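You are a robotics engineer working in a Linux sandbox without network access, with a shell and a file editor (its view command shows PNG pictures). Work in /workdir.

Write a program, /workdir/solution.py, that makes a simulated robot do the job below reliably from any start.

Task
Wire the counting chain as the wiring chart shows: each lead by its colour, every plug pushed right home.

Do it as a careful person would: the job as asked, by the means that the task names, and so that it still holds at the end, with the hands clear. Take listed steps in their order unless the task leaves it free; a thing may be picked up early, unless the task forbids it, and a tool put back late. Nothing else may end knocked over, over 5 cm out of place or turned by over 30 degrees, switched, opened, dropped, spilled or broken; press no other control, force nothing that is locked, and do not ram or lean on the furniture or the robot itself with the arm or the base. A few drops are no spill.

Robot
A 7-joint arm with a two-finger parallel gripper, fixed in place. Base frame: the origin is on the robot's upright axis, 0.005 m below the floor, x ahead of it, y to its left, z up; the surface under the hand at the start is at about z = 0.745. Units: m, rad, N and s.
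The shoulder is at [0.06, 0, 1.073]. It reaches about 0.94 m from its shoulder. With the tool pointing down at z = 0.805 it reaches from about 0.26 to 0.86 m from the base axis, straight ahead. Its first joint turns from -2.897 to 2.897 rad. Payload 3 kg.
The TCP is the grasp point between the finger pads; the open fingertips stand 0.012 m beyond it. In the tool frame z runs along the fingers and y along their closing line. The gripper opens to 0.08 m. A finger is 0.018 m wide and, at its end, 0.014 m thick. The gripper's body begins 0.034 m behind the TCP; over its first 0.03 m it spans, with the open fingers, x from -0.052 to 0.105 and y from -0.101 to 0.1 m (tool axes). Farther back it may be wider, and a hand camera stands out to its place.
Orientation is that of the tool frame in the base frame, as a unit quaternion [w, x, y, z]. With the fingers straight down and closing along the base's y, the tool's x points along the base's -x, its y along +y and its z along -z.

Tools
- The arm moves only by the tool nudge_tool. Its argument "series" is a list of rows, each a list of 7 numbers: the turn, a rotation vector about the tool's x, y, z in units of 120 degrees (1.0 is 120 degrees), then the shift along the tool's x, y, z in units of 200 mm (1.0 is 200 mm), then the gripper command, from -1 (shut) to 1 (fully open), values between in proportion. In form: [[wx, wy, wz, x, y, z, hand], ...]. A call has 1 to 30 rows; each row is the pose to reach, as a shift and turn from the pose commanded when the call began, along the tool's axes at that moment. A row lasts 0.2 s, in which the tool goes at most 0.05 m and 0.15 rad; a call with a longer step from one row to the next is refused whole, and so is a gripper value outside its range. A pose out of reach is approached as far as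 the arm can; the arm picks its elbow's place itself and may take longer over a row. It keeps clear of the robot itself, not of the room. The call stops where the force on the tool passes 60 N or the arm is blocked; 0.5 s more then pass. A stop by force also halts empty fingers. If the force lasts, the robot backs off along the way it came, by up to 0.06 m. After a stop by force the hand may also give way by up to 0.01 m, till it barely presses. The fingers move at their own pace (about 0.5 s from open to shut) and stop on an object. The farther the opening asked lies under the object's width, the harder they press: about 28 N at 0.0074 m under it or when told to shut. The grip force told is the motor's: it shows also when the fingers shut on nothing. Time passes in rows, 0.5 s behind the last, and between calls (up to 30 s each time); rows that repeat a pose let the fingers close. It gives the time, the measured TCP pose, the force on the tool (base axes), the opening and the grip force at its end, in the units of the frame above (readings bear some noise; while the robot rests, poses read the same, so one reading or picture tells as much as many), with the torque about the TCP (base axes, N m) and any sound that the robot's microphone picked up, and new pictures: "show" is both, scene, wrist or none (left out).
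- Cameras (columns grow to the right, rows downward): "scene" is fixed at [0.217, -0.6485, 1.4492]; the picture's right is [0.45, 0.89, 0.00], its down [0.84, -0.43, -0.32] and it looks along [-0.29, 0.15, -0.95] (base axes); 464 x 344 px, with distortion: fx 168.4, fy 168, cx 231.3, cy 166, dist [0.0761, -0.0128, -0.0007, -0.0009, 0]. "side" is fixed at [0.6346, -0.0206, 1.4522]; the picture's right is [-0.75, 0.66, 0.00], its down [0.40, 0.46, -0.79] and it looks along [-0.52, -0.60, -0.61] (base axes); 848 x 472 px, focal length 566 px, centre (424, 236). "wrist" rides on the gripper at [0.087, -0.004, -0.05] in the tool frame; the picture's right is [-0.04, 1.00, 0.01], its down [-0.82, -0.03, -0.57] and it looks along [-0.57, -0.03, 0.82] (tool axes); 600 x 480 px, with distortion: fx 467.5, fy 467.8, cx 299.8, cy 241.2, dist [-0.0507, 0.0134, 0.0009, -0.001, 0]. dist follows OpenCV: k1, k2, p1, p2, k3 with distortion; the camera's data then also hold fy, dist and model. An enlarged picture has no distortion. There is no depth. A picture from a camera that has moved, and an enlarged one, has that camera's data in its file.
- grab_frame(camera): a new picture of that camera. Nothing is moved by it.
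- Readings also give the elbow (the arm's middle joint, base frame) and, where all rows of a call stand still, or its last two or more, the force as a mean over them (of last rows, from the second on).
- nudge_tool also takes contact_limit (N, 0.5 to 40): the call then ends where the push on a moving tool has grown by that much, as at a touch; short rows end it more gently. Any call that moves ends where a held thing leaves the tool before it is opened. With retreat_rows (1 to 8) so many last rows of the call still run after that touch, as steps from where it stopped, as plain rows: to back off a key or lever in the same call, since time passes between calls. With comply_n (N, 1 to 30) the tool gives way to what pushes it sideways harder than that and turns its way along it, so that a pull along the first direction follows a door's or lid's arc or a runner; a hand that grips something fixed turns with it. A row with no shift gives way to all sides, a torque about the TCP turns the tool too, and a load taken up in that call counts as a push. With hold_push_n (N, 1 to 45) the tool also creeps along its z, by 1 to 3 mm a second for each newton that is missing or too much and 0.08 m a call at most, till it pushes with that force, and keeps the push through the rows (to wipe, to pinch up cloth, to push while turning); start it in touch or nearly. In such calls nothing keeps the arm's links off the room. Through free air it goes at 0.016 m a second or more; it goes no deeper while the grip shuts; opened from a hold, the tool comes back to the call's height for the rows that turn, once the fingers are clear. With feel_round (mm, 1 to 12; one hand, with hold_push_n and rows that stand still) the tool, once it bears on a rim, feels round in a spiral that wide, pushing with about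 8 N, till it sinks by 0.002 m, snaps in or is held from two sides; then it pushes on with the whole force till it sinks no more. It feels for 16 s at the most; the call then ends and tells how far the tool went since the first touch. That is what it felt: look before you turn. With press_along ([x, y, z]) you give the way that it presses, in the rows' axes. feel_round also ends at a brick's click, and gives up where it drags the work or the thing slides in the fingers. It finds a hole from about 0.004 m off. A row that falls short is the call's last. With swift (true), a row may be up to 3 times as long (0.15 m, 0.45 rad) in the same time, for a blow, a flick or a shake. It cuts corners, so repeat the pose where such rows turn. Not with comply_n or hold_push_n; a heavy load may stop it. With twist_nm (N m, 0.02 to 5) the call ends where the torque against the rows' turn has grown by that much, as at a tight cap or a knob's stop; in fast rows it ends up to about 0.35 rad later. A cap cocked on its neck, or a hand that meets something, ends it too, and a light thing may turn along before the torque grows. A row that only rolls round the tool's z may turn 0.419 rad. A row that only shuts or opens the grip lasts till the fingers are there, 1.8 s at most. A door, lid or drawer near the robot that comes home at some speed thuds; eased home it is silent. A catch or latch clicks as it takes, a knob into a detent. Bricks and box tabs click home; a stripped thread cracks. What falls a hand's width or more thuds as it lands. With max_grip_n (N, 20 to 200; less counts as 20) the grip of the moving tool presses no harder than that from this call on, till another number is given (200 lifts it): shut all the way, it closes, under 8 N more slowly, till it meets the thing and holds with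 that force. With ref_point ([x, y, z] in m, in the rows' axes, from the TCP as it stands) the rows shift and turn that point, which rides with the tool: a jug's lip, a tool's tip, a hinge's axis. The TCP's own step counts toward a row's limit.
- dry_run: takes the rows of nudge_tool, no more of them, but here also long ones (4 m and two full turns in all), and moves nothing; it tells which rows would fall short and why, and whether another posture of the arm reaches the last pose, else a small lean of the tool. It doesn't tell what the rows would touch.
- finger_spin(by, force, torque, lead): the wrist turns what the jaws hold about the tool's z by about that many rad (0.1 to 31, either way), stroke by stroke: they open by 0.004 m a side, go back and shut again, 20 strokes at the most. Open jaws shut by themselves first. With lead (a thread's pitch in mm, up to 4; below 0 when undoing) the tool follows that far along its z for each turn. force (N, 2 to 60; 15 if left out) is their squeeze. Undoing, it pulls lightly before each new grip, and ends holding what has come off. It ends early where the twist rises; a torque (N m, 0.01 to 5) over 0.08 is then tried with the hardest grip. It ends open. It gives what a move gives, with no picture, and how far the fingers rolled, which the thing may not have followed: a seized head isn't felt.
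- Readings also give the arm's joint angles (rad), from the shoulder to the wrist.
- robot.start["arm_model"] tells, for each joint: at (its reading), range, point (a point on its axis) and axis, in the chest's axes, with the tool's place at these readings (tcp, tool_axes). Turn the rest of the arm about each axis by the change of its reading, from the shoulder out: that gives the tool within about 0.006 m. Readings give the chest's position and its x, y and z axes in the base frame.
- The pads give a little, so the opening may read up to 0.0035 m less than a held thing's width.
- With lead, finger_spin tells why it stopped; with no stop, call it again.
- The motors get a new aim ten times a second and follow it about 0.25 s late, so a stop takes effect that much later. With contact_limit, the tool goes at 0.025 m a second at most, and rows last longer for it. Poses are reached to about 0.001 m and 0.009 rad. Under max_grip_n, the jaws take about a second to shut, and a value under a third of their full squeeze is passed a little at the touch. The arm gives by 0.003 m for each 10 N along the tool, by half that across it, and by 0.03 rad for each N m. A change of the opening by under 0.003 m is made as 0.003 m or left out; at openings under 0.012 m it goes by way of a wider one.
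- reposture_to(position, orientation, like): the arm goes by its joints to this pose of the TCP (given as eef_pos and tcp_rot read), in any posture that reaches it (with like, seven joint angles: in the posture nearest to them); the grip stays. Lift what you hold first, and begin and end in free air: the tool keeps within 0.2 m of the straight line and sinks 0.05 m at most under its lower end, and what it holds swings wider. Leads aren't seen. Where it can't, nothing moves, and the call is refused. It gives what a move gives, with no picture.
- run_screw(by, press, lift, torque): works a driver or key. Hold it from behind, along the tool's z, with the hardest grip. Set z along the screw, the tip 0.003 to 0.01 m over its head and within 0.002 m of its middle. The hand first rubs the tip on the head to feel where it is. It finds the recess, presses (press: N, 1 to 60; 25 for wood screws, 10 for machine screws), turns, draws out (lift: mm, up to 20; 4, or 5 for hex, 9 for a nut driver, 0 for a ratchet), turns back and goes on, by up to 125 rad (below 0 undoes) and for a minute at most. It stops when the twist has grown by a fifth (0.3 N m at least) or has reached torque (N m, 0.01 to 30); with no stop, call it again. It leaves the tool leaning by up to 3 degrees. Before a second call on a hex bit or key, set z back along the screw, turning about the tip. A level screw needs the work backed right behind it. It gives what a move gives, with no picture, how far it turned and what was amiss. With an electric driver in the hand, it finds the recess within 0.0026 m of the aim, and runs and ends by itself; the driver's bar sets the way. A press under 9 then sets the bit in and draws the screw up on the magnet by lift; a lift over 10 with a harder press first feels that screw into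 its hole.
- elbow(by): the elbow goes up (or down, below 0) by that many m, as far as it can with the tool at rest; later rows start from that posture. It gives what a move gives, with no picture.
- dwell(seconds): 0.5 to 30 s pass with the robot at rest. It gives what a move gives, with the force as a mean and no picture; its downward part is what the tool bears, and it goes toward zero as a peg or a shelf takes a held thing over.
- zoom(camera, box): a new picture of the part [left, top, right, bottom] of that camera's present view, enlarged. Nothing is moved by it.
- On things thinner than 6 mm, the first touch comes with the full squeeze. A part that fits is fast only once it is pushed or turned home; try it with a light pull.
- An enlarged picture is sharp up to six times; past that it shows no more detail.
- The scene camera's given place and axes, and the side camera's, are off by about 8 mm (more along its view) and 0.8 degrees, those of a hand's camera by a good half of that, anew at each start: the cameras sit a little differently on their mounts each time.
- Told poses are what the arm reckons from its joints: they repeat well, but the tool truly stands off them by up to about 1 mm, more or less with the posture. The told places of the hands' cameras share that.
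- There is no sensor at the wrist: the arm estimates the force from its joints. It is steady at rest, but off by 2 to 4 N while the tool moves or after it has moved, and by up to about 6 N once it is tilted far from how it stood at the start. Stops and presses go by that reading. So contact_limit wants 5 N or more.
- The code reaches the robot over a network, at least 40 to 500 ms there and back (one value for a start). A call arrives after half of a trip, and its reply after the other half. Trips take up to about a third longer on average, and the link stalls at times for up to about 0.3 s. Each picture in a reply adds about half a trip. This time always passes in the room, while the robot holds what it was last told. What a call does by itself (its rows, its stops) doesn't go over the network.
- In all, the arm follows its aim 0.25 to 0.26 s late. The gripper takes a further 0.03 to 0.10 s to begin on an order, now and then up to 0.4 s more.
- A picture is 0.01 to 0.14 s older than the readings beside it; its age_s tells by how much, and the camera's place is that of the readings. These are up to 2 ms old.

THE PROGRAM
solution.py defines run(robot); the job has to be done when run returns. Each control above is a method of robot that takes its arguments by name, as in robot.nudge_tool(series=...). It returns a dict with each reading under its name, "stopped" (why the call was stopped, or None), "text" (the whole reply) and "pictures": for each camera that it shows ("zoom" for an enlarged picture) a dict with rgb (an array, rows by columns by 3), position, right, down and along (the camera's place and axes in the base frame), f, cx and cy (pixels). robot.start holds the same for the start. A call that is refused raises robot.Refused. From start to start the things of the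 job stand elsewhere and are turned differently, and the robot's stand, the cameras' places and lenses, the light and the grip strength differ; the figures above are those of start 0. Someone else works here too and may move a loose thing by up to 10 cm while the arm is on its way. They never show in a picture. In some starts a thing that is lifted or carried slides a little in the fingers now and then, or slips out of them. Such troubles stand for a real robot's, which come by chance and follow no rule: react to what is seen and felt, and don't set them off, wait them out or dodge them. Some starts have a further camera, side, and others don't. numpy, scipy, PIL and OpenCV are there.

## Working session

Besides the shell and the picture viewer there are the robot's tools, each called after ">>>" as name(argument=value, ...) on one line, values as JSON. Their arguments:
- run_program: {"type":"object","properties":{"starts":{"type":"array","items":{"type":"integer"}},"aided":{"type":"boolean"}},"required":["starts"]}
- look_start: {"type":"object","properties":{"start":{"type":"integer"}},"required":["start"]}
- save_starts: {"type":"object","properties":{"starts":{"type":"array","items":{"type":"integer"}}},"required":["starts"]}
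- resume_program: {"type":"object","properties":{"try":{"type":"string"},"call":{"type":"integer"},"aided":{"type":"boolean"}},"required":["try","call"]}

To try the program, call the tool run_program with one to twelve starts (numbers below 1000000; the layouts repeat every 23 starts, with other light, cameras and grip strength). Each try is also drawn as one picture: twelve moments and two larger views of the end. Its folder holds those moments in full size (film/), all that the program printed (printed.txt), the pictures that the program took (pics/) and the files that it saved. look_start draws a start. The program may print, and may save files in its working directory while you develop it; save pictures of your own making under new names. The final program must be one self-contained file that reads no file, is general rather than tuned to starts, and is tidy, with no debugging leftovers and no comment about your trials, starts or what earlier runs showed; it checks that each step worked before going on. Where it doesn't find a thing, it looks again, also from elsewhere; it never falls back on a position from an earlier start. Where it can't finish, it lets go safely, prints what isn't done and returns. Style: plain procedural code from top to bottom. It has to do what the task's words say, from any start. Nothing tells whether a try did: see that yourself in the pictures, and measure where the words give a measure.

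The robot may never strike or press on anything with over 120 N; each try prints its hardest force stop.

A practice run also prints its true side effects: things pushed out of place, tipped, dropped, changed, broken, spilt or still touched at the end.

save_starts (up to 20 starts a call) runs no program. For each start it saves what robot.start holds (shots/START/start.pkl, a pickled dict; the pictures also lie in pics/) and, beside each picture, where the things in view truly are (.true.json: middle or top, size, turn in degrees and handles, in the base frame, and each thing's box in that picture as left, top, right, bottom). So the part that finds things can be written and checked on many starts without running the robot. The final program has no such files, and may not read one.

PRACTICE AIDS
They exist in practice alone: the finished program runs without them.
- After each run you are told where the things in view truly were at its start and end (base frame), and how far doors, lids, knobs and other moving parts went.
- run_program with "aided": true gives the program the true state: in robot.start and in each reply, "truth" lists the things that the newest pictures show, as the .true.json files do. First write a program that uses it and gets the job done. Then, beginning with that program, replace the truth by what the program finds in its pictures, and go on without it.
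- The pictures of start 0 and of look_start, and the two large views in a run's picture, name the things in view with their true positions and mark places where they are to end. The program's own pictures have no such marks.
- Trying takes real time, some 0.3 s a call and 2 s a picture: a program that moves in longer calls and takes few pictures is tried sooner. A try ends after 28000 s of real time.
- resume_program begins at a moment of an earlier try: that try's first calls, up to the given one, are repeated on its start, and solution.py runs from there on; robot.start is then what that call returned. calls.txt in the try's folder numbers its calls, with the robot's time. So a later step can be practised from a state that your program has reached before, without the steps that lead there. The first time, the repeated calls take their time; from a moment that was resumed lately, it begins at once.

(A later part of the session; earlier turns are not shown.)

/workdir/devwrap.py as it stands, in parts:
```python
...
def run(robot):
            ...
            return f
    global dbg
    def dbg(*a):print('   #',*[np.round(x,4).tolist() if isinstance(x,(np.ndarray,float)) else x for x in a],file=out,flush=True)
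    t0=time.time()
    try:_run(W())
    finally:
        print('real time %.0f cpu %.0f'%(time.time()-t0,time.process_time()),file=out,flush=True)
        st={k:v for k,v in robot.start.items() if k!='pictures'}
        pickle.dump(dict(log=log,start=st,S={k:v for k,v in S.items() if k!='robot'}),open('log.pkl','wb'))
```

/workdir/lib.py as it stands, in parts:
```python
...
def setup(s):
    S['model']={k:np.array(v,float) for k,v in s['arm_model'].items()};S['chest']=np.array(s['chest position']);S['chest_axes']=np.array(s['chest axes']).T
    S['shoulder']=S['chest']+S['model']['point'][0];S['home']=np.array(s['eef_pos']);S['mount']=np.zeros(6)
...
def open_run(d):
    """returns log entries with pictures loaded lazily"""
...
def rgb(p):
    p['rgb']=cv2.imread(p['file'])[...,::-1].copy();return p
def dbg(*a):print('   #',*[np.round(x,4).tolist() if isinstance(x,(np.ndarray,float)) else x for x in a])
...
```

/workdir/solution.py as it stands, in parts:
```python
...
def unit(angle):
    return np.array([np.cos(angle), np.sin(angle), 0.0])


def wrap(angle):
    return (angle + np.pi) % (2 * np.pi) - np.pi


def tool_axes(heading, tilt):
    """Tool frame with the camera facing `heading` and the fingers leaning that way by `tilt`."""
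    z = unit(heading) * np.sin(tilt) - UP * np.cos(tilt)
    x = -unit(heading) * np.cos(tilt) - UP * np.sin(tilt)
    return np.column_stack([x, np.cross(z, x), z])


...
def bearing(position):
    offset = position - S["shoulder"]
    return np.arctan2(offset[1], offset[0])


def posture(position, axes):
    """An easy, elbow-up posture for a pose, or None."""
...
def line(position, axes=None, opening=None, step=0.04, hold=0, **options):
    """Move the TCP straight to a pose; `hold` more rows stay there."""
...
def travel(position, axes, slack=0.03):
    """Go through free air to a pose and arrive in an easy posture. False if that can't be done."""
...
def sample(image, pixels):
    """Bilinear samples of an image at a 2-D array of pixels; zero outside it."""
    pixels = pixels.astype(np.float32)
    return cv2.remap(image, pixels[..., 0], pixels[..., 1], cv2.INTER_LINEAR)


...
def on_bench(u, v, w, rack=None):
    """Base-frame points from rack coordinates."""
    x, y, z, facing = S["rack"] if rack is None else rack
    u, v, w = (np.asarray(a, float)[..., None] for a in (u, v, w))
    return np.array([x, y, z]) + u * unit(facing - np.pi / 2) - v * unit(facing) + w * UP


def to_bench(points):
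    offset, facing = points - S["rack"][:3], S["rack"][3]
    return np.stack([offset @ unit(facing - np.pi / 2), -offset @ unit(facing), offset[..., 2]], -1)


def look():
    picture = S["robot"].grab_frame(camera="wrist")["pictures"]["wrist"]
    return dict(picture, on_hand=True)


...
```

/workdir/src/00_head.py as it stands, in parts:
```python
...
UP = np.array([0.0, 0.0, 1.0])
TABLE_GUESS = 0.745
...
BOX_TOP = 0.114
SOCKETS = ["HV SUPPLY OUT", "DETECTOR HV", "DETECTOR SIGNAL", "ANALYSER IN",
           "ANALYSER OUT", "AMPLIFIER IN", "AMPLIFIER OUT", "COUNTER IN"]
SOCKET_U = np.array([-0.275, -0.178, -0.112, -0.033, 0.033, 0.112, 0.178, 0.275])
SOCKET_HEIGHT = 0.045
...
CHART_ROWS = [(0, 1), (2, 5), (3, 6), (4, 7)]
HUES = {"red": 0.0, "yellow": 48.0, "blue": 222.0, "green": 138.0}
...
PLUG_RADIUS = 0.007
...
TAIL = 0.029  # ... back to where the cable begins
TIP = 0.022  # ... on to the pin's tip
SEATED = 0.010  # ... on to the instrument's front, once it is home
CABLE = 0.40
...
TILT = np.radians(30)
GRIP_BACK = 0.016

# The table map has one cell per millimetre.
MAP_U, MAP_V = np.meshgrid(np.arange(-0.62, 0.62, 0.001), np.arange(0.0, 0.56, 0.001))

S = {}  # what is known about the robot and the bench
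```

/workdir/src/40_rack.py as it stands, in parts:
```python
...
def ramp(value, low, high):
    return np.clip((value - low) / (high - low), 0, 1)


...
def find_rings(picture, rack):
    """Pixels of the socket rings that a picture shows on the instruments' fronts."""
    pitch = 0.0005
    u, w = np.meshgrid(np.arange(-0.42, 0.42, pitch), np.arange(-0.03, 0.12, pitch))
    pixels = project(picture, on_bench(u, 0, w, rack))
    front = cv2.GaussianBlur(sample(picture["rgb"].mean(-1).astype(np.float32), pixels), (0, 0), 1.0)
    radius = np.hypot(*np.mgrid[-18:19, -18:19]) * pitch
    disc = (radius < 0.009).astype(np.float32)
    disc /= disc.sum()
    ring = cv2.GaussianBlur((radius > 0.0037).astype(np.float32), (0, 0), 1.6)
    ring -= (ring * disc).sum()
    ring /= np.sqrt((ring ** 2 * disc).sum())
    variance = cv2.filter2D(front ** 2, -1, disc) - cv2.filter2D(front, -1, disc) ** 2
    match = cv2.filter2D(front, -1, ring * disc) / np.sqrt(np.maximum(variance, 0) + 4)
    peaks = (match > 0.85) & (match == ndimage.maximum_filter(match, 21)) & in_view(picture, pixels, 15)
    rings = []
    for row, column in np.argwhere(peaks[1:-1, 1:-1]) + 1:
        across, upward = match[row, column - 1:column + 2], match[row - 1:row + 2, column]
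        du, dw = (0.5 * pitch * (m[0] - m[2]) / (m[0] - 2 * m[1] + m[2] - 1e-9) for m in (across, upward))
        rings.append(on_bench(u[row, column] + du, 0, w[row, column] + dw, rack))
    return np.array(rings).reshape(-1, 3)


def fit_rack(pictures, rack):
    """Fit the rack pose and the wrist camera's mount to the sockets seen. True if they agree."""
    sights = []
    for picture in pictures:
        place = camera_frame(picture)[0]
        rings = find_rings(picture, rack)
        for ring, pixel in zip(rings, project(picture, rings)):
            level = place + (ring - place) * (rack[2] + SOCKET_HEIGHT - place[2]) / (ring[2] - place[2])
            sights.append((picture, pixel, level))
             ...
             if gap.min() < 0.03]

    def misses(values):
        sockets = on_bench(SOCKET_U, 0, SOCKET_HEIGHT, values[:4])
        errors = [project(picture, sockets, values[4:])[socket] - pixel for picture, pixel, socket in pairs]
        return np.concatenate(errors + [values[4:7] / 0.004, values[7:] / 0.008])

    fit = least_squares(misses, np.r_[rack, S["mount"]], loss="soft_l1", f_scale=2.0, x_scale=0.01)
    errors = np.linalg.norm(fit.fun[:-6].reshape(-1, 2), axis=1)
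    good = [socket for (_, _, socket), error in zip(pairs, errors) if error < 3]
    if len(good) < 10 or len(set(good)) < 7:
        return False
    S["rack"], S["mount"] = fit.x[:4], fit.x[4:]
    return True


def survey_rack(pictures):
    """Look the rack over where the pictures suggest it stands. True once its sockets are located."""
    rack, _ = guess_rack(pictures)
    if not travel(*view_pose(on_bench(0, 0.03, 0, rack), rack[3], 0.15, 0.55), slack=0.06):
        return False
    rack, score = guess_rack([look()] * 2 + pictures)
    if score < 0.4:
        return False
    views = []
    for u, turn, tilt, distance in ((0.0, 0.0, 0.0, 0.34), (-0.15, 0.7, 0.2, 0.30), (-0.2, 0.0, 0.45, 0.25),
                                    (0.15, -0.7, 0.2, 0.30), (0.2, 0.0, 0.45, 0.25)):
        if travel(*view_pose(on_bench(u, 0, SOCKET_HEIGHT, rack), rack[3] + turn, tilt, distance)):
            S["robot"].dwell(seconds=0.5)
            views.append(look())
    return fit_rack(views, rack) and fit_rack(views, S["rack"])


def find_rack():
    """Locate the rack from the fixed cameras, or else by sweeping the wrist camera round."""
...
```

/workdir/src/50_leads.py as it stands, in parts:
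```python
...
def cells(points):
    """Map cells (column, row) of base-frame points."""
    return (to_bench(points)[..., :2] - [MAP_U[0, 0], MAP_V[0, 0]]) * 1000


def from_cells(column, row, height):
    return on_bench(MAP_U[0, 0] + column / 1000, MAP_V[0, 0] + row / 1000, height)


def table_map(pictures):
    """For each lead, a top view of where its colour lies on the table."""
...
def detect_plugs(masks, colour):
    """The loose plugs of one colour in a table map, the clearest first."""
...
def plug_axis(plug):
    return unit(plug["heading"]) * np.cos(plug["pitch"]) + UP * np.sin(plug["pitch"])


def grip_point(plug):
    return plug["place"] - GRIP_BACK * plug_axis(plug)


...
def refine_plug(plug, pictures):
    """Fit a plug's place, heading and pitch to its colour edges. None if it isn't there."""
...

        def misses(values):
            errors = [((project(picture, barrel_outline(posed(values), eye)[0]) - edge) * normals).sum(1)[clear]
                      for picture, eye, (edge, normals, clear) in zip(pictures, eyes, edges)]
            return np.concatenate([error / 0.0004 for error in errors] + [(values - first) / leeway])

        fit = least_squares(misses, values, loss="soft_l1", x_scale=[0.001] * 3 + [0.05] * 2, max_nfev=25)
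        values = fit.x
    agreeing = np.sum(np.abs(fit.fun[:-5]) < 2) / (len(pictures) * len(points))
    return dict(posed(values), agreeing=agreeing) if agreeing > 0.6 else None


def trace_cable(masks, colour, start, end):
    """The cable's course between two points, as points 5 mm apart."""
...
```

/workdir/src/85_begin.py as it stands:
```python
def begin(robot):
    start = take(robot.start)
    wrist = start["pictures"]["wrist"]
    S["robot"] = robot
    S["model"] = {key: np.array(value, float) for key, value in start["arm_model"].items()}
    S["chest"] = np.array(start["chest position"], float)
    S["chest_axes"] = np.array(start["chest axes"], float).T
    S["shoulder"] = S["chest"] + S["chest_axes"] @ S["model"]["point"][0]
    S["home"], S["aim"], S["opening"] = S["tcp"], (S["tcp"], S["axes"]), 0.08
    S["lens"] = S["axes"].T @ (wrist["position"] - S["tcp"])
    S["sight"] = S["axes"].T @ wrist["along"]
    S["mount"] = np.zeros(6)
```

View /workdir/v/a.png

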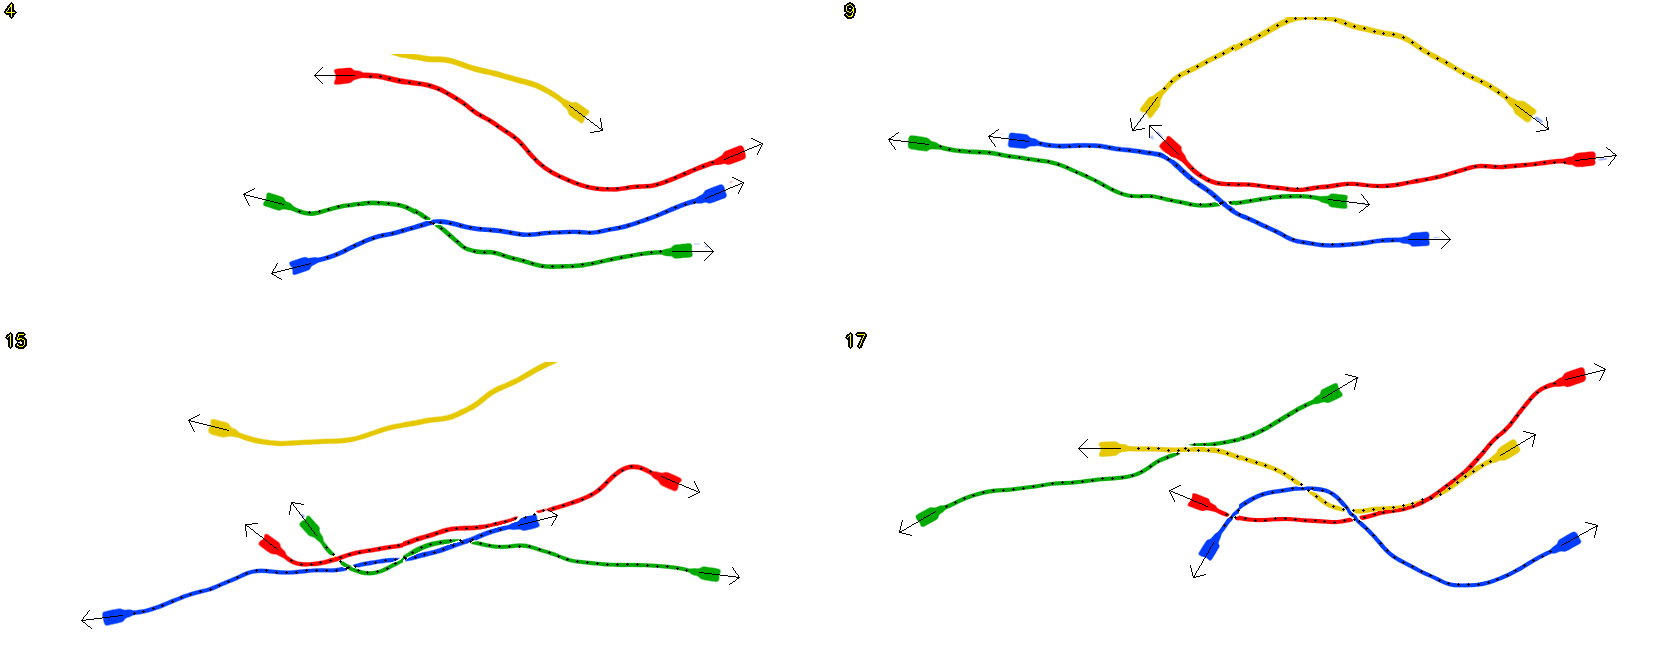

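```bash
cd /workdir; python3 - <<'E'
s=open('src/00_head.py').read()
s=s.replace("GRIP_BACK = 0.016\n","GRIP_BACK = 0.016\nPLUG_OPENING = 0.023\nSAFE_HEIGHT = 0.16\n")
open('src/00_head.py','w').write(s)
s=open('src/40_rack.py').read()
s=s.replace("def fit_rack(pictures, rack):","def fit_rack(pictures, rack, table=TABLE_GUESS, table_error=0.02):")
s=s.replace("errors + [values[4:7] / 0.004, values[7:] / 0.008])","errors + [(values[3:4] - table) / table_error, values[4:7] / 0.004, values[7:] / 0.008])")
s=s.replace("fit.fun[:-6]","fit.fun[:-7]")
s=s.replace('''    return fit_rack(views, rack) and''','''    S["rack_views"] = views
    return fit_rack(views, rack) and''')
s=s.replace('"""Pixels of the socket rings that a picture shows on the instruments\' fronts."""','"""Where a picture shows empty sockets, as points on the plane of the instruments\' fronts."""')
open('src/40_rack.py','w').write(s)
s=open('src/85_begin.py').read()
s=s.replace('''    S["mount"] = np.zeros(6)
''','''    S["mount"] = np.zeros(6)
    S["plugged"], S["tried"], S["drawn"], S["offsets"] = {}, [], [], [np.zeros(3)]
''')
open('src/85_begin.py','w').write(s)
s=open('devwrap.py').read()
s=s.replace("if k!='robot'}","if k not in ('robot','rack_views')}")
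open('devwrap.py','w').write(s)
E
cat > src/60_plan.py <<'E'
# ---------------------------------------------------------------- room for the hand

def hand_outline(opening):
    """Points on the hand's outer edges, in the tool frame."""
    body = [(side * x, y, z) for x, z in ((0.018, -0.036), (0.023, -0.06), (0.025, -0.1)) for side in (-1, 1)
            for y in np.linspace(-0.103, 0.103, 17)]
    block = [(-0.053, y, z) for y in (-0.022, 0.0, 0.022) for z in (-0.046, -0.083)]
    camera = [(x, y, z) for x, z in ((0.075, -0.06), (0.098, -0.049), (0.113, -0.072)) for y in (-0.018, 0.0, 0.018)]
    fingers = [(x, side * (opening / 2 + y), z) for y, z in ((0.0, 0.012), (0.014, 0.012), (0.026, -0.025))
               for x in (-0.009, 0.009) for side in (-1, 1)]
    return np.array(body + block + camera + fingers)


def clearance(points):
    """The least distance from a set of points to the rack and the plugs that sit in it."""
    blocks = [(-0.33, 0.33, 0.0, BOX_TOP), (-0.21, -0.08, -0.03, 0.165), (-0.362, 0.362, 0.006, 0.012)]
    blocks += [(SOCKET_U[socket] - 0.008, SOCKET_U[socket] + 0.008, 0.05, 0.053) for socket in S["plugged"]]
    u, v, w = np.moveaxis(to_bench(points), -1, 0)
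    return np.min([np.maximum(np.maximum(left - u, u - right), np.maximum(v - front, w - top)).min(-1)
                   for left, right, front, top in blocks], axis=0)


def hand_room(position, axes, opening):
    return clearance(position + hand_outline(opening) @ axes.T)


def at_height(point, height):
    return np.r_[point[:2], S["rack"][2] + height]


def touch_height(tilt):
    """The TCP's height over the table when the fingertips touch it."""
    return 0.0123 * np.cos(tilt) + 0.009 * np.sin(tilt)


def patch(image, point, heading, along, across):
    """How many square millimetres of a map lie in a rectangle laid out from a point and a heading."""
    a, b = np.meshgrid(np.arange(*along, 0.002), np.arange(*across, 0.002))
    points = point + a[..., None] * unit(heading) + b[..., None] * unit(heading + np.pi / 2)
    return 4 * sample(image, cells(points)).sum()


def stroke(image, points, width, value):
    cv2.polylines(image, [np.rint(cells(np.array(points))).astype(np.int32)], False, value, width)


def others(bench, plug, own_cable):
    """Maps of all that lies on the table, and of the plugs alone, without this plug and the cable behind it."""
    own = bench["masks"][plug["colour"]].copy()
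    stroke(own, [plug["place"], plug["place"] - TAIL * plug_axis(plug)], 26, 0)
    stroke(own, own_cable, 14, 0)
    plugs = np.zeros_like(own)
    for other in bench["plugs"]:
        if other is not plug:
            stroke(plugs, [other["place"] + ahead * plug_axis(other) for ahead in (-0.015, 0.012)], 14, 1)
    foreign = sum(mask for colour, mask in bench["masks"].items() if colour != plug["colour"])
    stroke(foreign, [plug["place"] + ahead * plug_axis(plug) for ahead in (0.0, TIP)], 16, 0)
    return np.minimum(own + foreign + plugs, 1), plugs


def repeats(kind, point):
    return sum(done == kind and np.linalg.norm((place - point)[:2]) < 0.015 for done, place in S["tried"])


# ---------------------------------------------------------------- choosing what to do

def grasp_heading(plug, margin):
    """The heading in which the leaning hand can take this plug off the table, or None."""
    position = at_height(grip_point(plug), touch_height(TILT))
    for heading in plug["heading"] + np.radians([0, -6, 6, -12, 12]):
        axes = tool_axes(heading, TILT)
        if (abs(wrap(heading - S["rack"][3])) < 2.5 and hand_room(position, axes, PLUG_OPENING) > margin
                and -2.2 < wrap(heading - bearing(position))
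                and all(posture(at_height(position, w), axes) is not None for w in (0.01, SAFE_HEIGHT))):
            return heading
    return None


def crowding(bench, plug):
    """From 0 to 1: how much lies where the fingers and the camera go to take this plug."""
    everything, plugs = others(bench, plug, plug["cable"][:16])
    point, span = grip_point(plug), PLUG_OPENING / 2 + 0.015
    area = (patch(everything, point, plug["heading"], (-0.008, 0.012), (-span, span))
            + patch(plugs, point, plug["heading"], (-0.012, 0.018), (-span, span))
            + patch(plugs, point, plug["heading"], (-0.12, -0.1), (-0.016, 0.016)))
    return min(1.0, area / 50)


def overlaid(bench, plug):
    """How heavily the leads that cross over this plug's cable count, those near the plug the most."""
    spots = cells(plug["cable"])[None]
    own = sample(bench["masks"][plug["colour"]], spots)[0]
    total = 0.0
    for colour, mask in bench["masks"].items():
        under = np.flatnonzero((sample(mask, spots)[0] > 0.4) & (own < 0.5))
        if colour != plug["colour"] and len(under):
            total += max(0.2, 1 - under[0] * 0.005 / 0.3)
    return total


def cable_grips(bench, plug):
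    """Ways to take hold of a plug's cable, the best first: (cost, index on the cable, heading, tilt, opening)."""
    cable = plug["cable"]
    last = min(len(cable) - (28 if plug["anchor"] is not None else 5), 66)
    grips = []
    everything, _ = others(bench, plug, cable)
    own = bench["masks"][plug["colour"]]
    for index in range(3, last, 2):
        point, course = cable[index], cable[index - 2] - cable[index + 2]
        if sample(cv2.dilate(own, np.ones((3, 3))), cells(cable[None, index - 1:index + 2])).min() < 0.5:
            continue
        base = 10 * abs(index * 0.005 - 0.03) + 1.5 * repeats("draw", point)
        best = []
        for slant in np.radians([0, -20, 20, -35, 35, -50, 50, -60, 60, -70, 70]):
            for tilt, half_finger in ((0.0, 0.009), (0.45, 0.005)):
                opening = 2 * (0.007 + half_finger * abs(np.sin(slant))) / np.cos(slant)
                for flip in (0, np.pi):
                    heading = np.arctan2(course[1], course[0]) + slant + flip
                    position, axes = at_height(point, touch_height(tilt)), tool_axes(heading, tilt)
                    if (opening > 0.08 or abs(wrap(heading - S["rack"][3])) > 1.9
                            or hand_room(position, axes, opening) < 0.005):
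                        continue
                    along, inner = (-half_finger - 0.002, half_finger + 0.003), opening / 2
                    area = (patch(everything, point, heading, along, (-inner - 0.017, inner + 0.017))
                            + patch(own, point, heading, along, (inner, inner + 0.015))
                            + patch(own, point, heading, along, (-inner - 0.015, -inner)))
                    cost = base + 1.2 * slant ** 2 + tilt + 0.1 * flip + 4 * min(1.0, area / 50)
                    best.append((cost, index, heading, tilt, opening))
        grips += sorted(best)[:2]
    return sorted(grips)


def plan_draw(bench, plug):
    """The best way to draw a plug by its cable to where it can be taken: (cost, grip, end point, end heading)."""
    cable, facing = plug["cable"], S["rack"][3]
    everything, _ = others(bench, plug, cable)
    free = cv2.distanceTransform((everything < 0.5).astype(np.uint8), cv2.DIST_L2, 3) / 1000
    shifts = np.array([length * unit(facing + turn) for length in np.arange(0.04, 0.27, 0.02)
                       for turn in np.radians(np.arange(0, 360, 15))])
    outline = hand_outline(PLUG_OPENING)
    plans = []
    for grip in cable_grips(bench, plug):
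        cost, index, heading, tilt, opening = grip
        if len(plans) == 8:
            break
        if any(posture(at_height(cable[index], w), tool_axes(heading, tilt)) is None for w in (0.01, SAFE_HEIGHT)):
            continue
        # Each link of the cable follows the one before it; the last link is the plug.
        links = np.vstack([cable[index:1:-2], at_height(plug["place"] - TAIL * plug_axis(plug), 0.002),
                           at_height(plug["place"], 0.002)])
        lengths = np.linalg.norm(np.diff(links, axis=0), axis=1)
        chain = np.repeat(links[:, None], len(shifts), 1)
        for _ in range(25):
            chain[0] += shifts / 25
            for i, length in enumerate(lengths):
                gap = chain[i] - chain[i + 1]
                chain[i + 1] += gap * np.maximum(0, 1 - length / (np.linalg.norm(gap, axis=1, keepdims=True) + 1e-9))
        pointing = chain[-1] - chain[-2]
        headings = np.arctan2(pointing[:, 1], pointing[:, 0])
        spots = chain[-1] - pointing * GRIP_BACK / TAIL + 0.013 * UP
        room = clearance(np.array([spot + outline @ tool_axes(h, TILT).T for spot, h in zip(spots, headings)]))
        space = sample(free, cells(np.stack([spots, chain[-1], chain[0]])))
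        radius = np.linalg.norm((spots - S["shoulder"])[:, :2], axis=1)
        u, v, _ = to_bench(chain[0]).T
        backward = (links[1] - links[0]) / lengths[0]
        costs = (cost + 3 * ramp(room, 0.03, 0.0) + 20 * np.maximum(-room, 0)
                 + 2 * ramp(space[0], 0.032, 0.012) + ramp(space[1], 0.02, 0.008) + 0.4 * ramp(space[2], 0.025, 0.01)
                 + 3 * ramp(np.abs(wrap(headings - facing)), 1.0, 2.4) + 3 * ramp(radius, 0.74, 0.82)
                 + 3 * ramp(radius, 0.48, 0.38) + 5 * np.linalg.norm(shifts, axis=1)
                 + 2 * ramp(shifts @ backward / np.linalg.norm(shifts, axis=1), 0.0, 0.7)
                 + 3 * ramp(np.linalg.norm(chain[-1] - links[-1], axis=1), 0.025, 0.01))
        costs[(np.abs(u) > 0.42) | (v > 0.38)] = np.inf
        if plug["anchor"] is not None:
            costs[np.linalg.norm(chain[0] - plug["anchor"], axis=1) > CABLE - index * 0.005 - 0.04] = np.inf
        for choice in np.argsort(costs)[:25]:
            end, course = chain[0, choice], chain[min(2, len(lengths)), choice] - chain[0, choice]
            turn = wrap(2 * (np.arctan2(course[1], course[0]) - heading)) / 2
            way = [(at_height(cable[index] + part * shifts[choice], 0.025), tool_axes(heading + part ** 2 * turn, tilt))
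                   for part in np.linspace(0.125, 1, 8)]
            if (np.isfinite(costs[choice]) and abs(wrap(heading + turn - facing)) < 1.9
                    and all(hand_room(*pose, 0.02) > 0.005 for pose in way) and posture(*way[-1]) is not None):
                plans.append((costs[choice], grip, end, heading + turn))
                break
    return min(plans, key=lambda plan: plan[0], default=None)


def choose_step(bench):
    """The next thing to do: (plug, None) to plug it in, (plug, plan) to draw it clear first, or None."""
    ready, awkward = [], []
    for plug in bench["plugs"]:
        crowded = crowding(bench, plug)
        failures = repeats("plug", plug["place"])
        reachable = grasp_heading(plug, 0.007) is not None
        if reachable and failures < 3:
            cost = (4 * to_bench(plug["place"])[1] + overlaid(bench, plug) + plug["folding"]
                    - 0.5 * (plug["anchor"] is not None) + 8 * crowded + 4 * failures)
            ready.append((crowded > 0.25 or failures > 0, cost, plug))
        if not reachable or crowded > 0.25 or failures:
            awkward.append(plug)
        plug["cornered"] = not reachable and to_bench(plug["place"])[1] < 0.1
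        dbg(plug["colour"], plug["socket"], to_bench(plug["place"])[:2], round(np.degrees(wrap(plug["heading"] - S["rack"][3]))), 'reach', reachable, 'crowd', float(crowded), 'fail', failures, 'cable', len(plug["cable"]), 'cost', float(cost) if reachable and failures < 3 else None)
    ready.sort(key=lambda entry: entry[:2])
    # Plugs close under the rack come out first, while no plugged cable hangs over them.
    urgent = [plug for plug in awkward if plug["cornered"] and S["drawn"].count(plug["socket"]) < 1]
    for group, limit in ((urgent, 6.0), ([] if ready and not ready[0][0] else awkward, np.inf)):
        plans = [(plug, plan_draw(bench, plug)) for plug in group]
        plans = [(plan[0] + overlaid(bench, plug) + 1.5 * S["drawn"].count(plug["socket"]), plug, plan)
                 for plug, plan in plans if plan is not None and plan[0] < limit]
        if plans:
            cost, plug, plan = min(plans, key=lambda entry: entry[0])
            if group is urgent or not ready or cost < ready[0][1] + 2:
                return plug, plan
    return (ready[0][2], None) if ready else None


E
cat > src/70_act.py <<'E'
# ---------------------------------------------------------------- looking at the table

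def rise():
    if S["tcp"][2] < S["rack"][2] + SAFE_HEIGHT - 0.01:
        line(at_height(S["tcp"], SAFE_HEIGHT))


def look_down_at(point):
    """A close picture of a spot on the table from above, or None."""
    for heading in (S["rack"][3], bearing(point)):
        for slope in (0.25, 0.4, 0.55, 0.7):
            axes = tool_axes(heading, slope - 0.55)
            lens = axes @ S["lens"]
            eye = point - (SAFE_HEIGHT + lens[2]) * np.tan(slope) * unit(heading)
            if travel(at_height(eye - lens, SAFE_HEIGHT), axes):
                return look()
    return None


def overview(spots):
    """Pictures from high up; each shows the table from its spot (u, v) toward the robot."""
    pictures = []
    for u, v in sorted(spots, reverse=bool(to_bench(S["tcp"])[0] > 0)):
        for back in (0.32, 0.38, 0.26, 0.44):
            axes = tool_axes(S["rack"][3], np.arctan2(back, 0.5) - np.arctan(1.2))
            if travel(on_bench(u, v + back, 0.5) - axes @ S["lens"], axes, slack=0.05):
                pictures.append(look())
                break
    return pictures


def cable_end(mask, start):
    """The spot of a lead's colour farthest from `start` that its cable could reach."""
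    rows, columns = np.nonzero(cv2.blur(mask, (3, 3)) > 0.8)
    points = np.vstack([from_cells(columns, rows, 0.002), start])
    distance = np.linalg.norm(points - start, axis=1)
    return points[np.argmax(distance * (distance < CABLE))]


def read_table(pictures):
    """The loose plugs in the pictures, each with its cable and the socket that it belongs in."""
    masks = table_map(pictures)
    bench = {"masks": masks, "plugs": [], "missing": 0, "surplus": 0}
    for colour, sockets in S["chart"].items():
        empty = [socket for socket in sockets if socket not in S["plugged"]]
        found = detect_plugs(masks, colour)
        bench["missing"] += max(0, len(empty) - len(found))
        bench["surplus"] += sum(plug["score"] > 0.85 for plug in found[len(empty):])
        plugs = []
        for plug in found[:len(empty)]:
            nearest = min(pictures, key=lambda picture: np.linalg.norm(picture["position"] - plug["place"]))
            plugs.append(refine_plug(plug, [nearest]) or plug)
        plugs.sort(key=lambda plug: to_bench(plug["place"])[0])
        if len(plugs) == 1 and wrap(plugs[0]["heading"] - S["rack"][3]) < 0:
            empty.reverse()
        tails = [plug["place"] - TAIL * plug_axis(plug) for plug in plugs]
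        for i, (plug, socket) in enumerate(zip(plugs, empty)):
            partner = sum(sockets) - socket
            plug.update(socket=socket, anchor=None, folding=0.0)
            if partner in S["plugged"]:
                end = plug["anchor"] = on_bench(SOCKET_U[partner], 0.03, 0.002)
            elif len(plugs) == 2:
                end = tails[1 - i]
            else:
                end = cable_end(masks[colour], tails[i])
            if plug["anchor"] is None:
                spread = (SOCKET_U[socket] - to_bench(end)[0]) * np.sign(socket - partner)
                plug["folding"] = 5 * max(0.0, 0.3 - spread)
            plug["cable"] = trace_cable(masks, colour, tails[i], end)
        bench["plugs"] += plugs
    return bench


def survey_table():
    """Look over the table, and further afield if a plug is missing."""
    rise()
    pictures = overview([(-0.2, -0.02), (0.2, -0.02)])
    bench = read_table(pictures)
    if bench["missing"]:
        bench = read_table(pictures + overview([(-0.36, -0.02), (-0.16, 0.16), (0.0, -0.02), (0.2, 0.16), (0.4, -0.02)]))
    return bench


# ---------------------------------------------------------------- handling

def touch_down(point, tilt):
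    """Lower the fingertips onto the table and ease them off it again. False if something is under them."""
    floor = touch_height(tilt)
    if not line(at_height(point, floor + 0.018))["stopped"]:
        line(at_height(point, floor - 0.0025), step=0.003, hold=2, contact_limit=9)
    height = to_bench(S["tcp"])[2]
    dbg('touch', float(height - floor))
    line(at_height(point, height + 0.0005))
    return height < floor + 0.0025


def feel_table(bench):
    """Find the table's height by touch, at a bare spot, and fit the rack again with it."""
    bare = (sum(bench["masks"].values()) < 0.5).astype(np.uint8)
    space = np.minimum(cv2.distanceTransform(bare, cv2.DIST_L2, 3), 65) - 60 * np.hypot(MAP_U, MAP_V - 0.12)
    space[(MAP_V < 0.09) | (MAP_V > 0.32) | (np.abs(MAP_U) > 0.34)] = -np.inf
    row, column = np.unravel_index(space.argmax(), space.shape)
    spot = from_cells(column, row, 0)
    if travel(at_height(spot, SAFE_HEIGHT), tool_axes(S["rack"][3], 0.3)):
        line(at_height(spot, touch_height(0.3) + 0.01), opening=PLUG_OPENING)
        if line(at_height(spot, touch_height(0.3) - 0.008), step=0.001, contact_limit=7)["stopped"]:
            dbg('table', float(to_bench(S["tcp"])[2] - touch_height(0.3)))
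            fit_rack(S["rack_views"], S["rack"], S["tcp"][2] - touch_height(0.3), 0.0003)
        rise()


def draw_clear(plug, plan):
    """Take a plug's cable and draw it, so that the plug comes to lie where the hand can get at it."""
    _, (_, index, heading, tilt, opening), end, end_heading = plan
    point = plug["cable"][index]
    S["tried"].append(("draw", point))
    picture = look_down_at(point)
    if picture is None:
        return
    rows, columns = np.nonzero(table_map([picture])[plug["colour"]] > 0.6)
    seen = from_cells(columns, rows, 0.005)
    distance = np.linalg.norm(seen - point, axis=1)
    if not len(seen) or distance.min() > 0.008:
        return
    point = seen[distance < distance.min() + 0.004].mean(0)
    axes = tool_axes(heading, tilt)
    shortfall = 0.004 - hand_room(at_height(point, touch_height(tilt)), axes, opening)
    point = point - max(0.0, shortfall) * unit(S["rack"][3])
    if not travel(at_height(point, SAFE_HEIGHT), axes):
        return
    line(at_height(point, 0.07), opening=opening)
    touch_down(point, tilt)
    line(S["aim"][0], opening=0.0, hold=3)
    if S["width"] > 0.001:
        S["drawn"].append(plug["socket"])
        height = touch_height(tilt) + 0.018
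        line(at_height(point, height), step=0.01)
        for part in (0.5, 1.0):
            turned = tool_axes(heading + part ** 2 * (end_heading - heading), tilt)
            if line(at_height(point + part * (end - point), height), turned, step=0.015)["stopped"]:
                break
        line(at_height(S["aim"][0], touch_height(tilt) + 0.006), step=0.004, contact_limit=8)
    line(S["aim"][0], opening=0.018, hold=2)


def pick_up(plug):
    """Take a plug off the table by its barrel. Gives the TCP's height over its pin, or None."""
    above = look_down_at(plug["place"])
    seen = None if above is None else refine_plug(plug, [above])
    heading = None if seen is None else grasp_heading(seen, 0.004)
    if heading is None or not travel(at_height(grip_point(seen), SAFE_HEIGHT), tool_axes(heading, TILT)):
        dbg('no close-up', seen is None, heading)
        return None
    dbg('above', to_bench(seen["place"]), float(np.degrees(wrap(seen["heading"] - S["rack"][3]))), float(seen["agreeing"]))
    line(at_height(grip_point(seen), 0.075), opening=PLUG_OPENING)
    seen = refine_plug(seen, [above, look()])
    dbg('hover', *([None] if seen is None else [to_bench(seen["place"]), float(np.degrees(wrap(seen["heading"] - S["rack"][3]))), float(np.degrees(seen["pitch"])), float(seen["agreeing"])]))
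    if seen is None or to_bench(seen["place"])[2] > 0.013 or abs(seen["pitch"]) > 0.2:
        return None
    point = grip_point(seen)
    if hand_room(at_height(point, touch_height(TILT)), S["aim"][1], PLUG_OPENING) < 0.002:
        return None
    if not touch_down(point, TILT):
        return None
    line(S["aim"][0], opening=0.0, hold=3)
    if not holding_plug():
        line(S["aim"][0], opening=max(PLUG_OPENING, S["width"] + 0.006), hold=2)
        return None
    return touch_height(TILT) + 0.0005 - PLUG_RADIUS


def holding_plug():
    return 0.0115 < S["width"] < 0.0148


def put_down():
    """Lay what the hand holds on the table in front of the rack and let go."""
    u, v, _ = to_bench(S["tcp"])
    if S["width"] > 0.001:
        line(on_bench(u, max(v, 0.13), 0.06), step=0.02)
        line(at_height(S["aim"][0], touch_height(TILT) + 0.004), step=0.005, contact_limit=8)
    line(S["aim"][0], opening=PLUG_OPENING, hold=2)


def carry_to(socket):
    """Bring the held plug in front of a socket. False if it is lost on the way."""
    u, v, _ = to_bench(S["tcp"])
    line(on_bench(u, v, 0.04), step=0.015)
    line(on_bench(u, max(v, 0.135), 0.075), step=0.02)
    return (holding_plug() and travel(on_bench(SOCKET_U[socket], 0.135, 0.075), tool_axes(S["rack"][3], TILT), 0.015)
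            and not line(on_bench(SOCKET_U[socket], 0.052, 0.07), step=0.02)["stopped"] and holding_plug())


def push_home(socket, over_pin):
    """Feel the held plug's pin into a socket and push until it snaps. True if it is home."""
    home, rim = GRIP_BACK + SEATED, GRIP_BACK + TIP
    centre = np.array([SOCKET_U[socket], 0.0, SOCKET_HEIGHT + over_pin])
    for aside, higher in ((0, 0), (0, 0.004), (0, -0.004), (0.004, 0), (-0.004, 0), (0, 0.008)):
        u, _, w = centre + np.mean(S["offsets"], axis=0) + [aside, 0, higher]
        line(on_bench(u, rim + 0.006, w), step=0.01)
        depth, entered = rim - 0.002, False
        while depth > home - 0.016 and holding_plug():
            depth -= 0.003
            reply = line(on_bench(u, depth, w), step=0.003, hold=2)
            now, push = to_bench(S["tcp"]), -S["force"] @ unit(S["rack"][3])
            if "snap" in reply["text"]:
                S["offsets"].append(now - centre)
                dbg('snap', now - centre, float(push))
                return True
            if not entered and now[1] < rim - 0.004:
                u, w, entered = now[0], now[2], True
            if reply["stopped"] or push > (45 if entered else 20):
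                break
        if not holding_plug():
            return False
        line(on_bench(u, rim + 0.006, w), step=0.004)
    return False


def plug_in(plug):
    """Take one plug from the table to its socket."""
    S["tried"].append(("plug", plug["place"]))
    over_pin = pick_up(plug)
    if over_pin is None:
        return
    if carry_to(plug["socket"]) and push_home(plug["socket"], over_pin):
        S["plugged"][plug["socket"]] = plug["colour"]
        line(S["tcp"], step=0.004)
        line(S["aim"][0], opening=PLUG_OPENING + 0.004, hold=2)
        line(S["aim"][0] + 0.04 * UP - 0.01 * unit(S["rack"][3]), step=0.02)
    else:
        put_down()


E
cat > src/90_run.py <<'E'
def run(robot):
    begin(robot)
    if not find_rack():
        print("Not done: the instruments weren't found, so no lead is plugged in.")
        return
    S["chart"] = dict(zip(HUES, CHART_ROWS))
    feel_table(survey_table())
    for _ in range(30):
        bench = survey_table()
        step = choose_step(bench)
        if step is None:
            break
        plug, plan = step
        dbg('STEP', plug["colour"], plug["socket"], *([] if plan is None else ['draw cost', float(plan[0]), 's', plan[1][1] * 5, 'from', to_bench(plug["cable"][plan[1][1]])[:2], 'head', round(np.degrees(wrap(plan[1][2] - S["rack"][3]))), 'tilt', plan[1][3], 'open', float(plan[1][4]), 'to', to_bench(plan[2])[:2], round(np.degrees(wrap(plan[3] - S["rack"][3])))]))
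        if plan is None:
            plug_in(plug)
        else:
            draw_clear(plug, plan)
    for colour, sockets in S["chart"].items():
        for socket in sockets:
            if socket not in S["plugged"]:
                print(f"Not done: the {colour} lead isn't in {SOCKETS[socket]}.")
E
cat > build.sh <<'E'
#!/bin/bash
# dev build keeps dbg lines and the logging wrapper; "final" strips both
cd /workdir
if [ "$1" = final ]; then cat src/*.py | grep -v '^ *dbg(' > solution.py; else cat src/*.py devwrap.py > solution.py; fi
python3 -m py_compile solution.py && wc -l solution.py
E
chmod +x build.sh; ./build.sh
cat > t_plan.py <<'E'
from lib import *
for i in (3,17,18):
    L,pics=open_run(sorted(glob.glob(f'runs/00[678]_start{i}'))[-1]);S['rack'][2]-=.001
    S["plugged"], S["tried"], S["drawn"]={}, [], [];S["chart"] = dict(zip(HUES, CHART_ROWS))
    t=time.time();b=read_table([rgb(p) for p in pics[-2:]]);t1=time.time();st=choose_step(b);print(st[0]['colour'],st[1],t1-t,time.time()-t1)
E
python3 t_plan.py | tail -20
```

```text
1088 solution.py
   # green 7 [0.217, 0.3114] -116 reach False crowd 0.0 fail 0 cable 78 cost None
yellow (np.float64(0.69621636149762), (np.float64(0.19621636149762006), 5, np.float64(-0.3370442679769939), 0.0, np.float64(0.021449953031454413)), array([0.59631134, 0.05073806, 0.7495777 ]), np.float64(-0.3716192350491137)) 1.21816086769104 0.8842816352844238
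   # red 0 [-0.0725, 0.1685] 70 reach True crowd 0.0 fail 0 cable 78 cost 0.674
   # red 1 [0.3217, 0.0448] -71 reach False crowd 0.0 fail 0 cable 78 cost None
   # yellow 2 [-0.1626, 0.1198] 94 reach True crowd 0.0008 fail 0 cable 78 cost 1.069
   # yellow 5 [0.2556, 0.1155] -59 reach True crowd 1.0 fail 0 cable 78 cost 9.8503
   # blue 3 [-0.0578, 0.2285] 149 reach True crowd 0.0 fail 0 cable 78 cost 0.9141
   # blue 6 [0.3159, 0.2071] -61 reach True crowd 0.0 fail 0 cable 78 cost 1.2252
   # green 4 [-0.341, 0.1912] 120 reach True crowd 0.0 fail 0 cable 78 cost 2.3598
   # green 7 [0.0801, 0.0594] -64 reach False crowd 0.0 fail 0 cable 78 cost None
red (np.float64(0.49621636149762016), (np.float64(0.19621636149762015), 7, np.float64(-1.8004883880806042), 0.0, np.float64(0.021449953031454413)), array([-0.09698999, -0.63068947,  0.74587601]), np.float64(-0.7118498048458632)) 1.1149485111236572 0.9061384201049805
   # red 0 [-0.2774, 0.045] 124 reach False crowd 0.0 fail 0 cable 78 cost None
   # red 1 [0.1518, 0.0672] -84 reach False crowd 0.0 fail 0 cable 78 cost None
   # yellow 2 [-0.1655, 0.0908] 45 reach True crowd 0.0 fail 0 cable 78 cost 0.3634
   # yellow 5 [0.247, 0.1158] -82 reach True crowd 0.0 fail 0 cable 78 cost 0.6781
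   # blue 3 [-0.1333, 0.241] 88 reach True crowd 0.0 fail 0 cable 78 cost 0.9639
   # blue 6 [0.3072, 0.2858] -121 reach False crowd 0.0 fail 0 cable 78 cost None
   # green 4 [-0.1647, 0.1909] 97 reach True crowd 0.0 fail 0 cable 78 cost 1.258
   # green 7 [0.2611, 0.2097] -69 reach True crowd 0.0 fail 0 cable 78 cost 0.8389
red (np.float64(1.7138522593601258), (np.float64(1.4138522593601257), 5, np.float64(-2.0853520847007143), 0.45, np.float64(0.03369766950198787)), array([ 0.08123615, -0.56703962,  0.75026183]), np.float64(-1.6833691816093066)) 1.1386833190917969 0.8394193649291992
```

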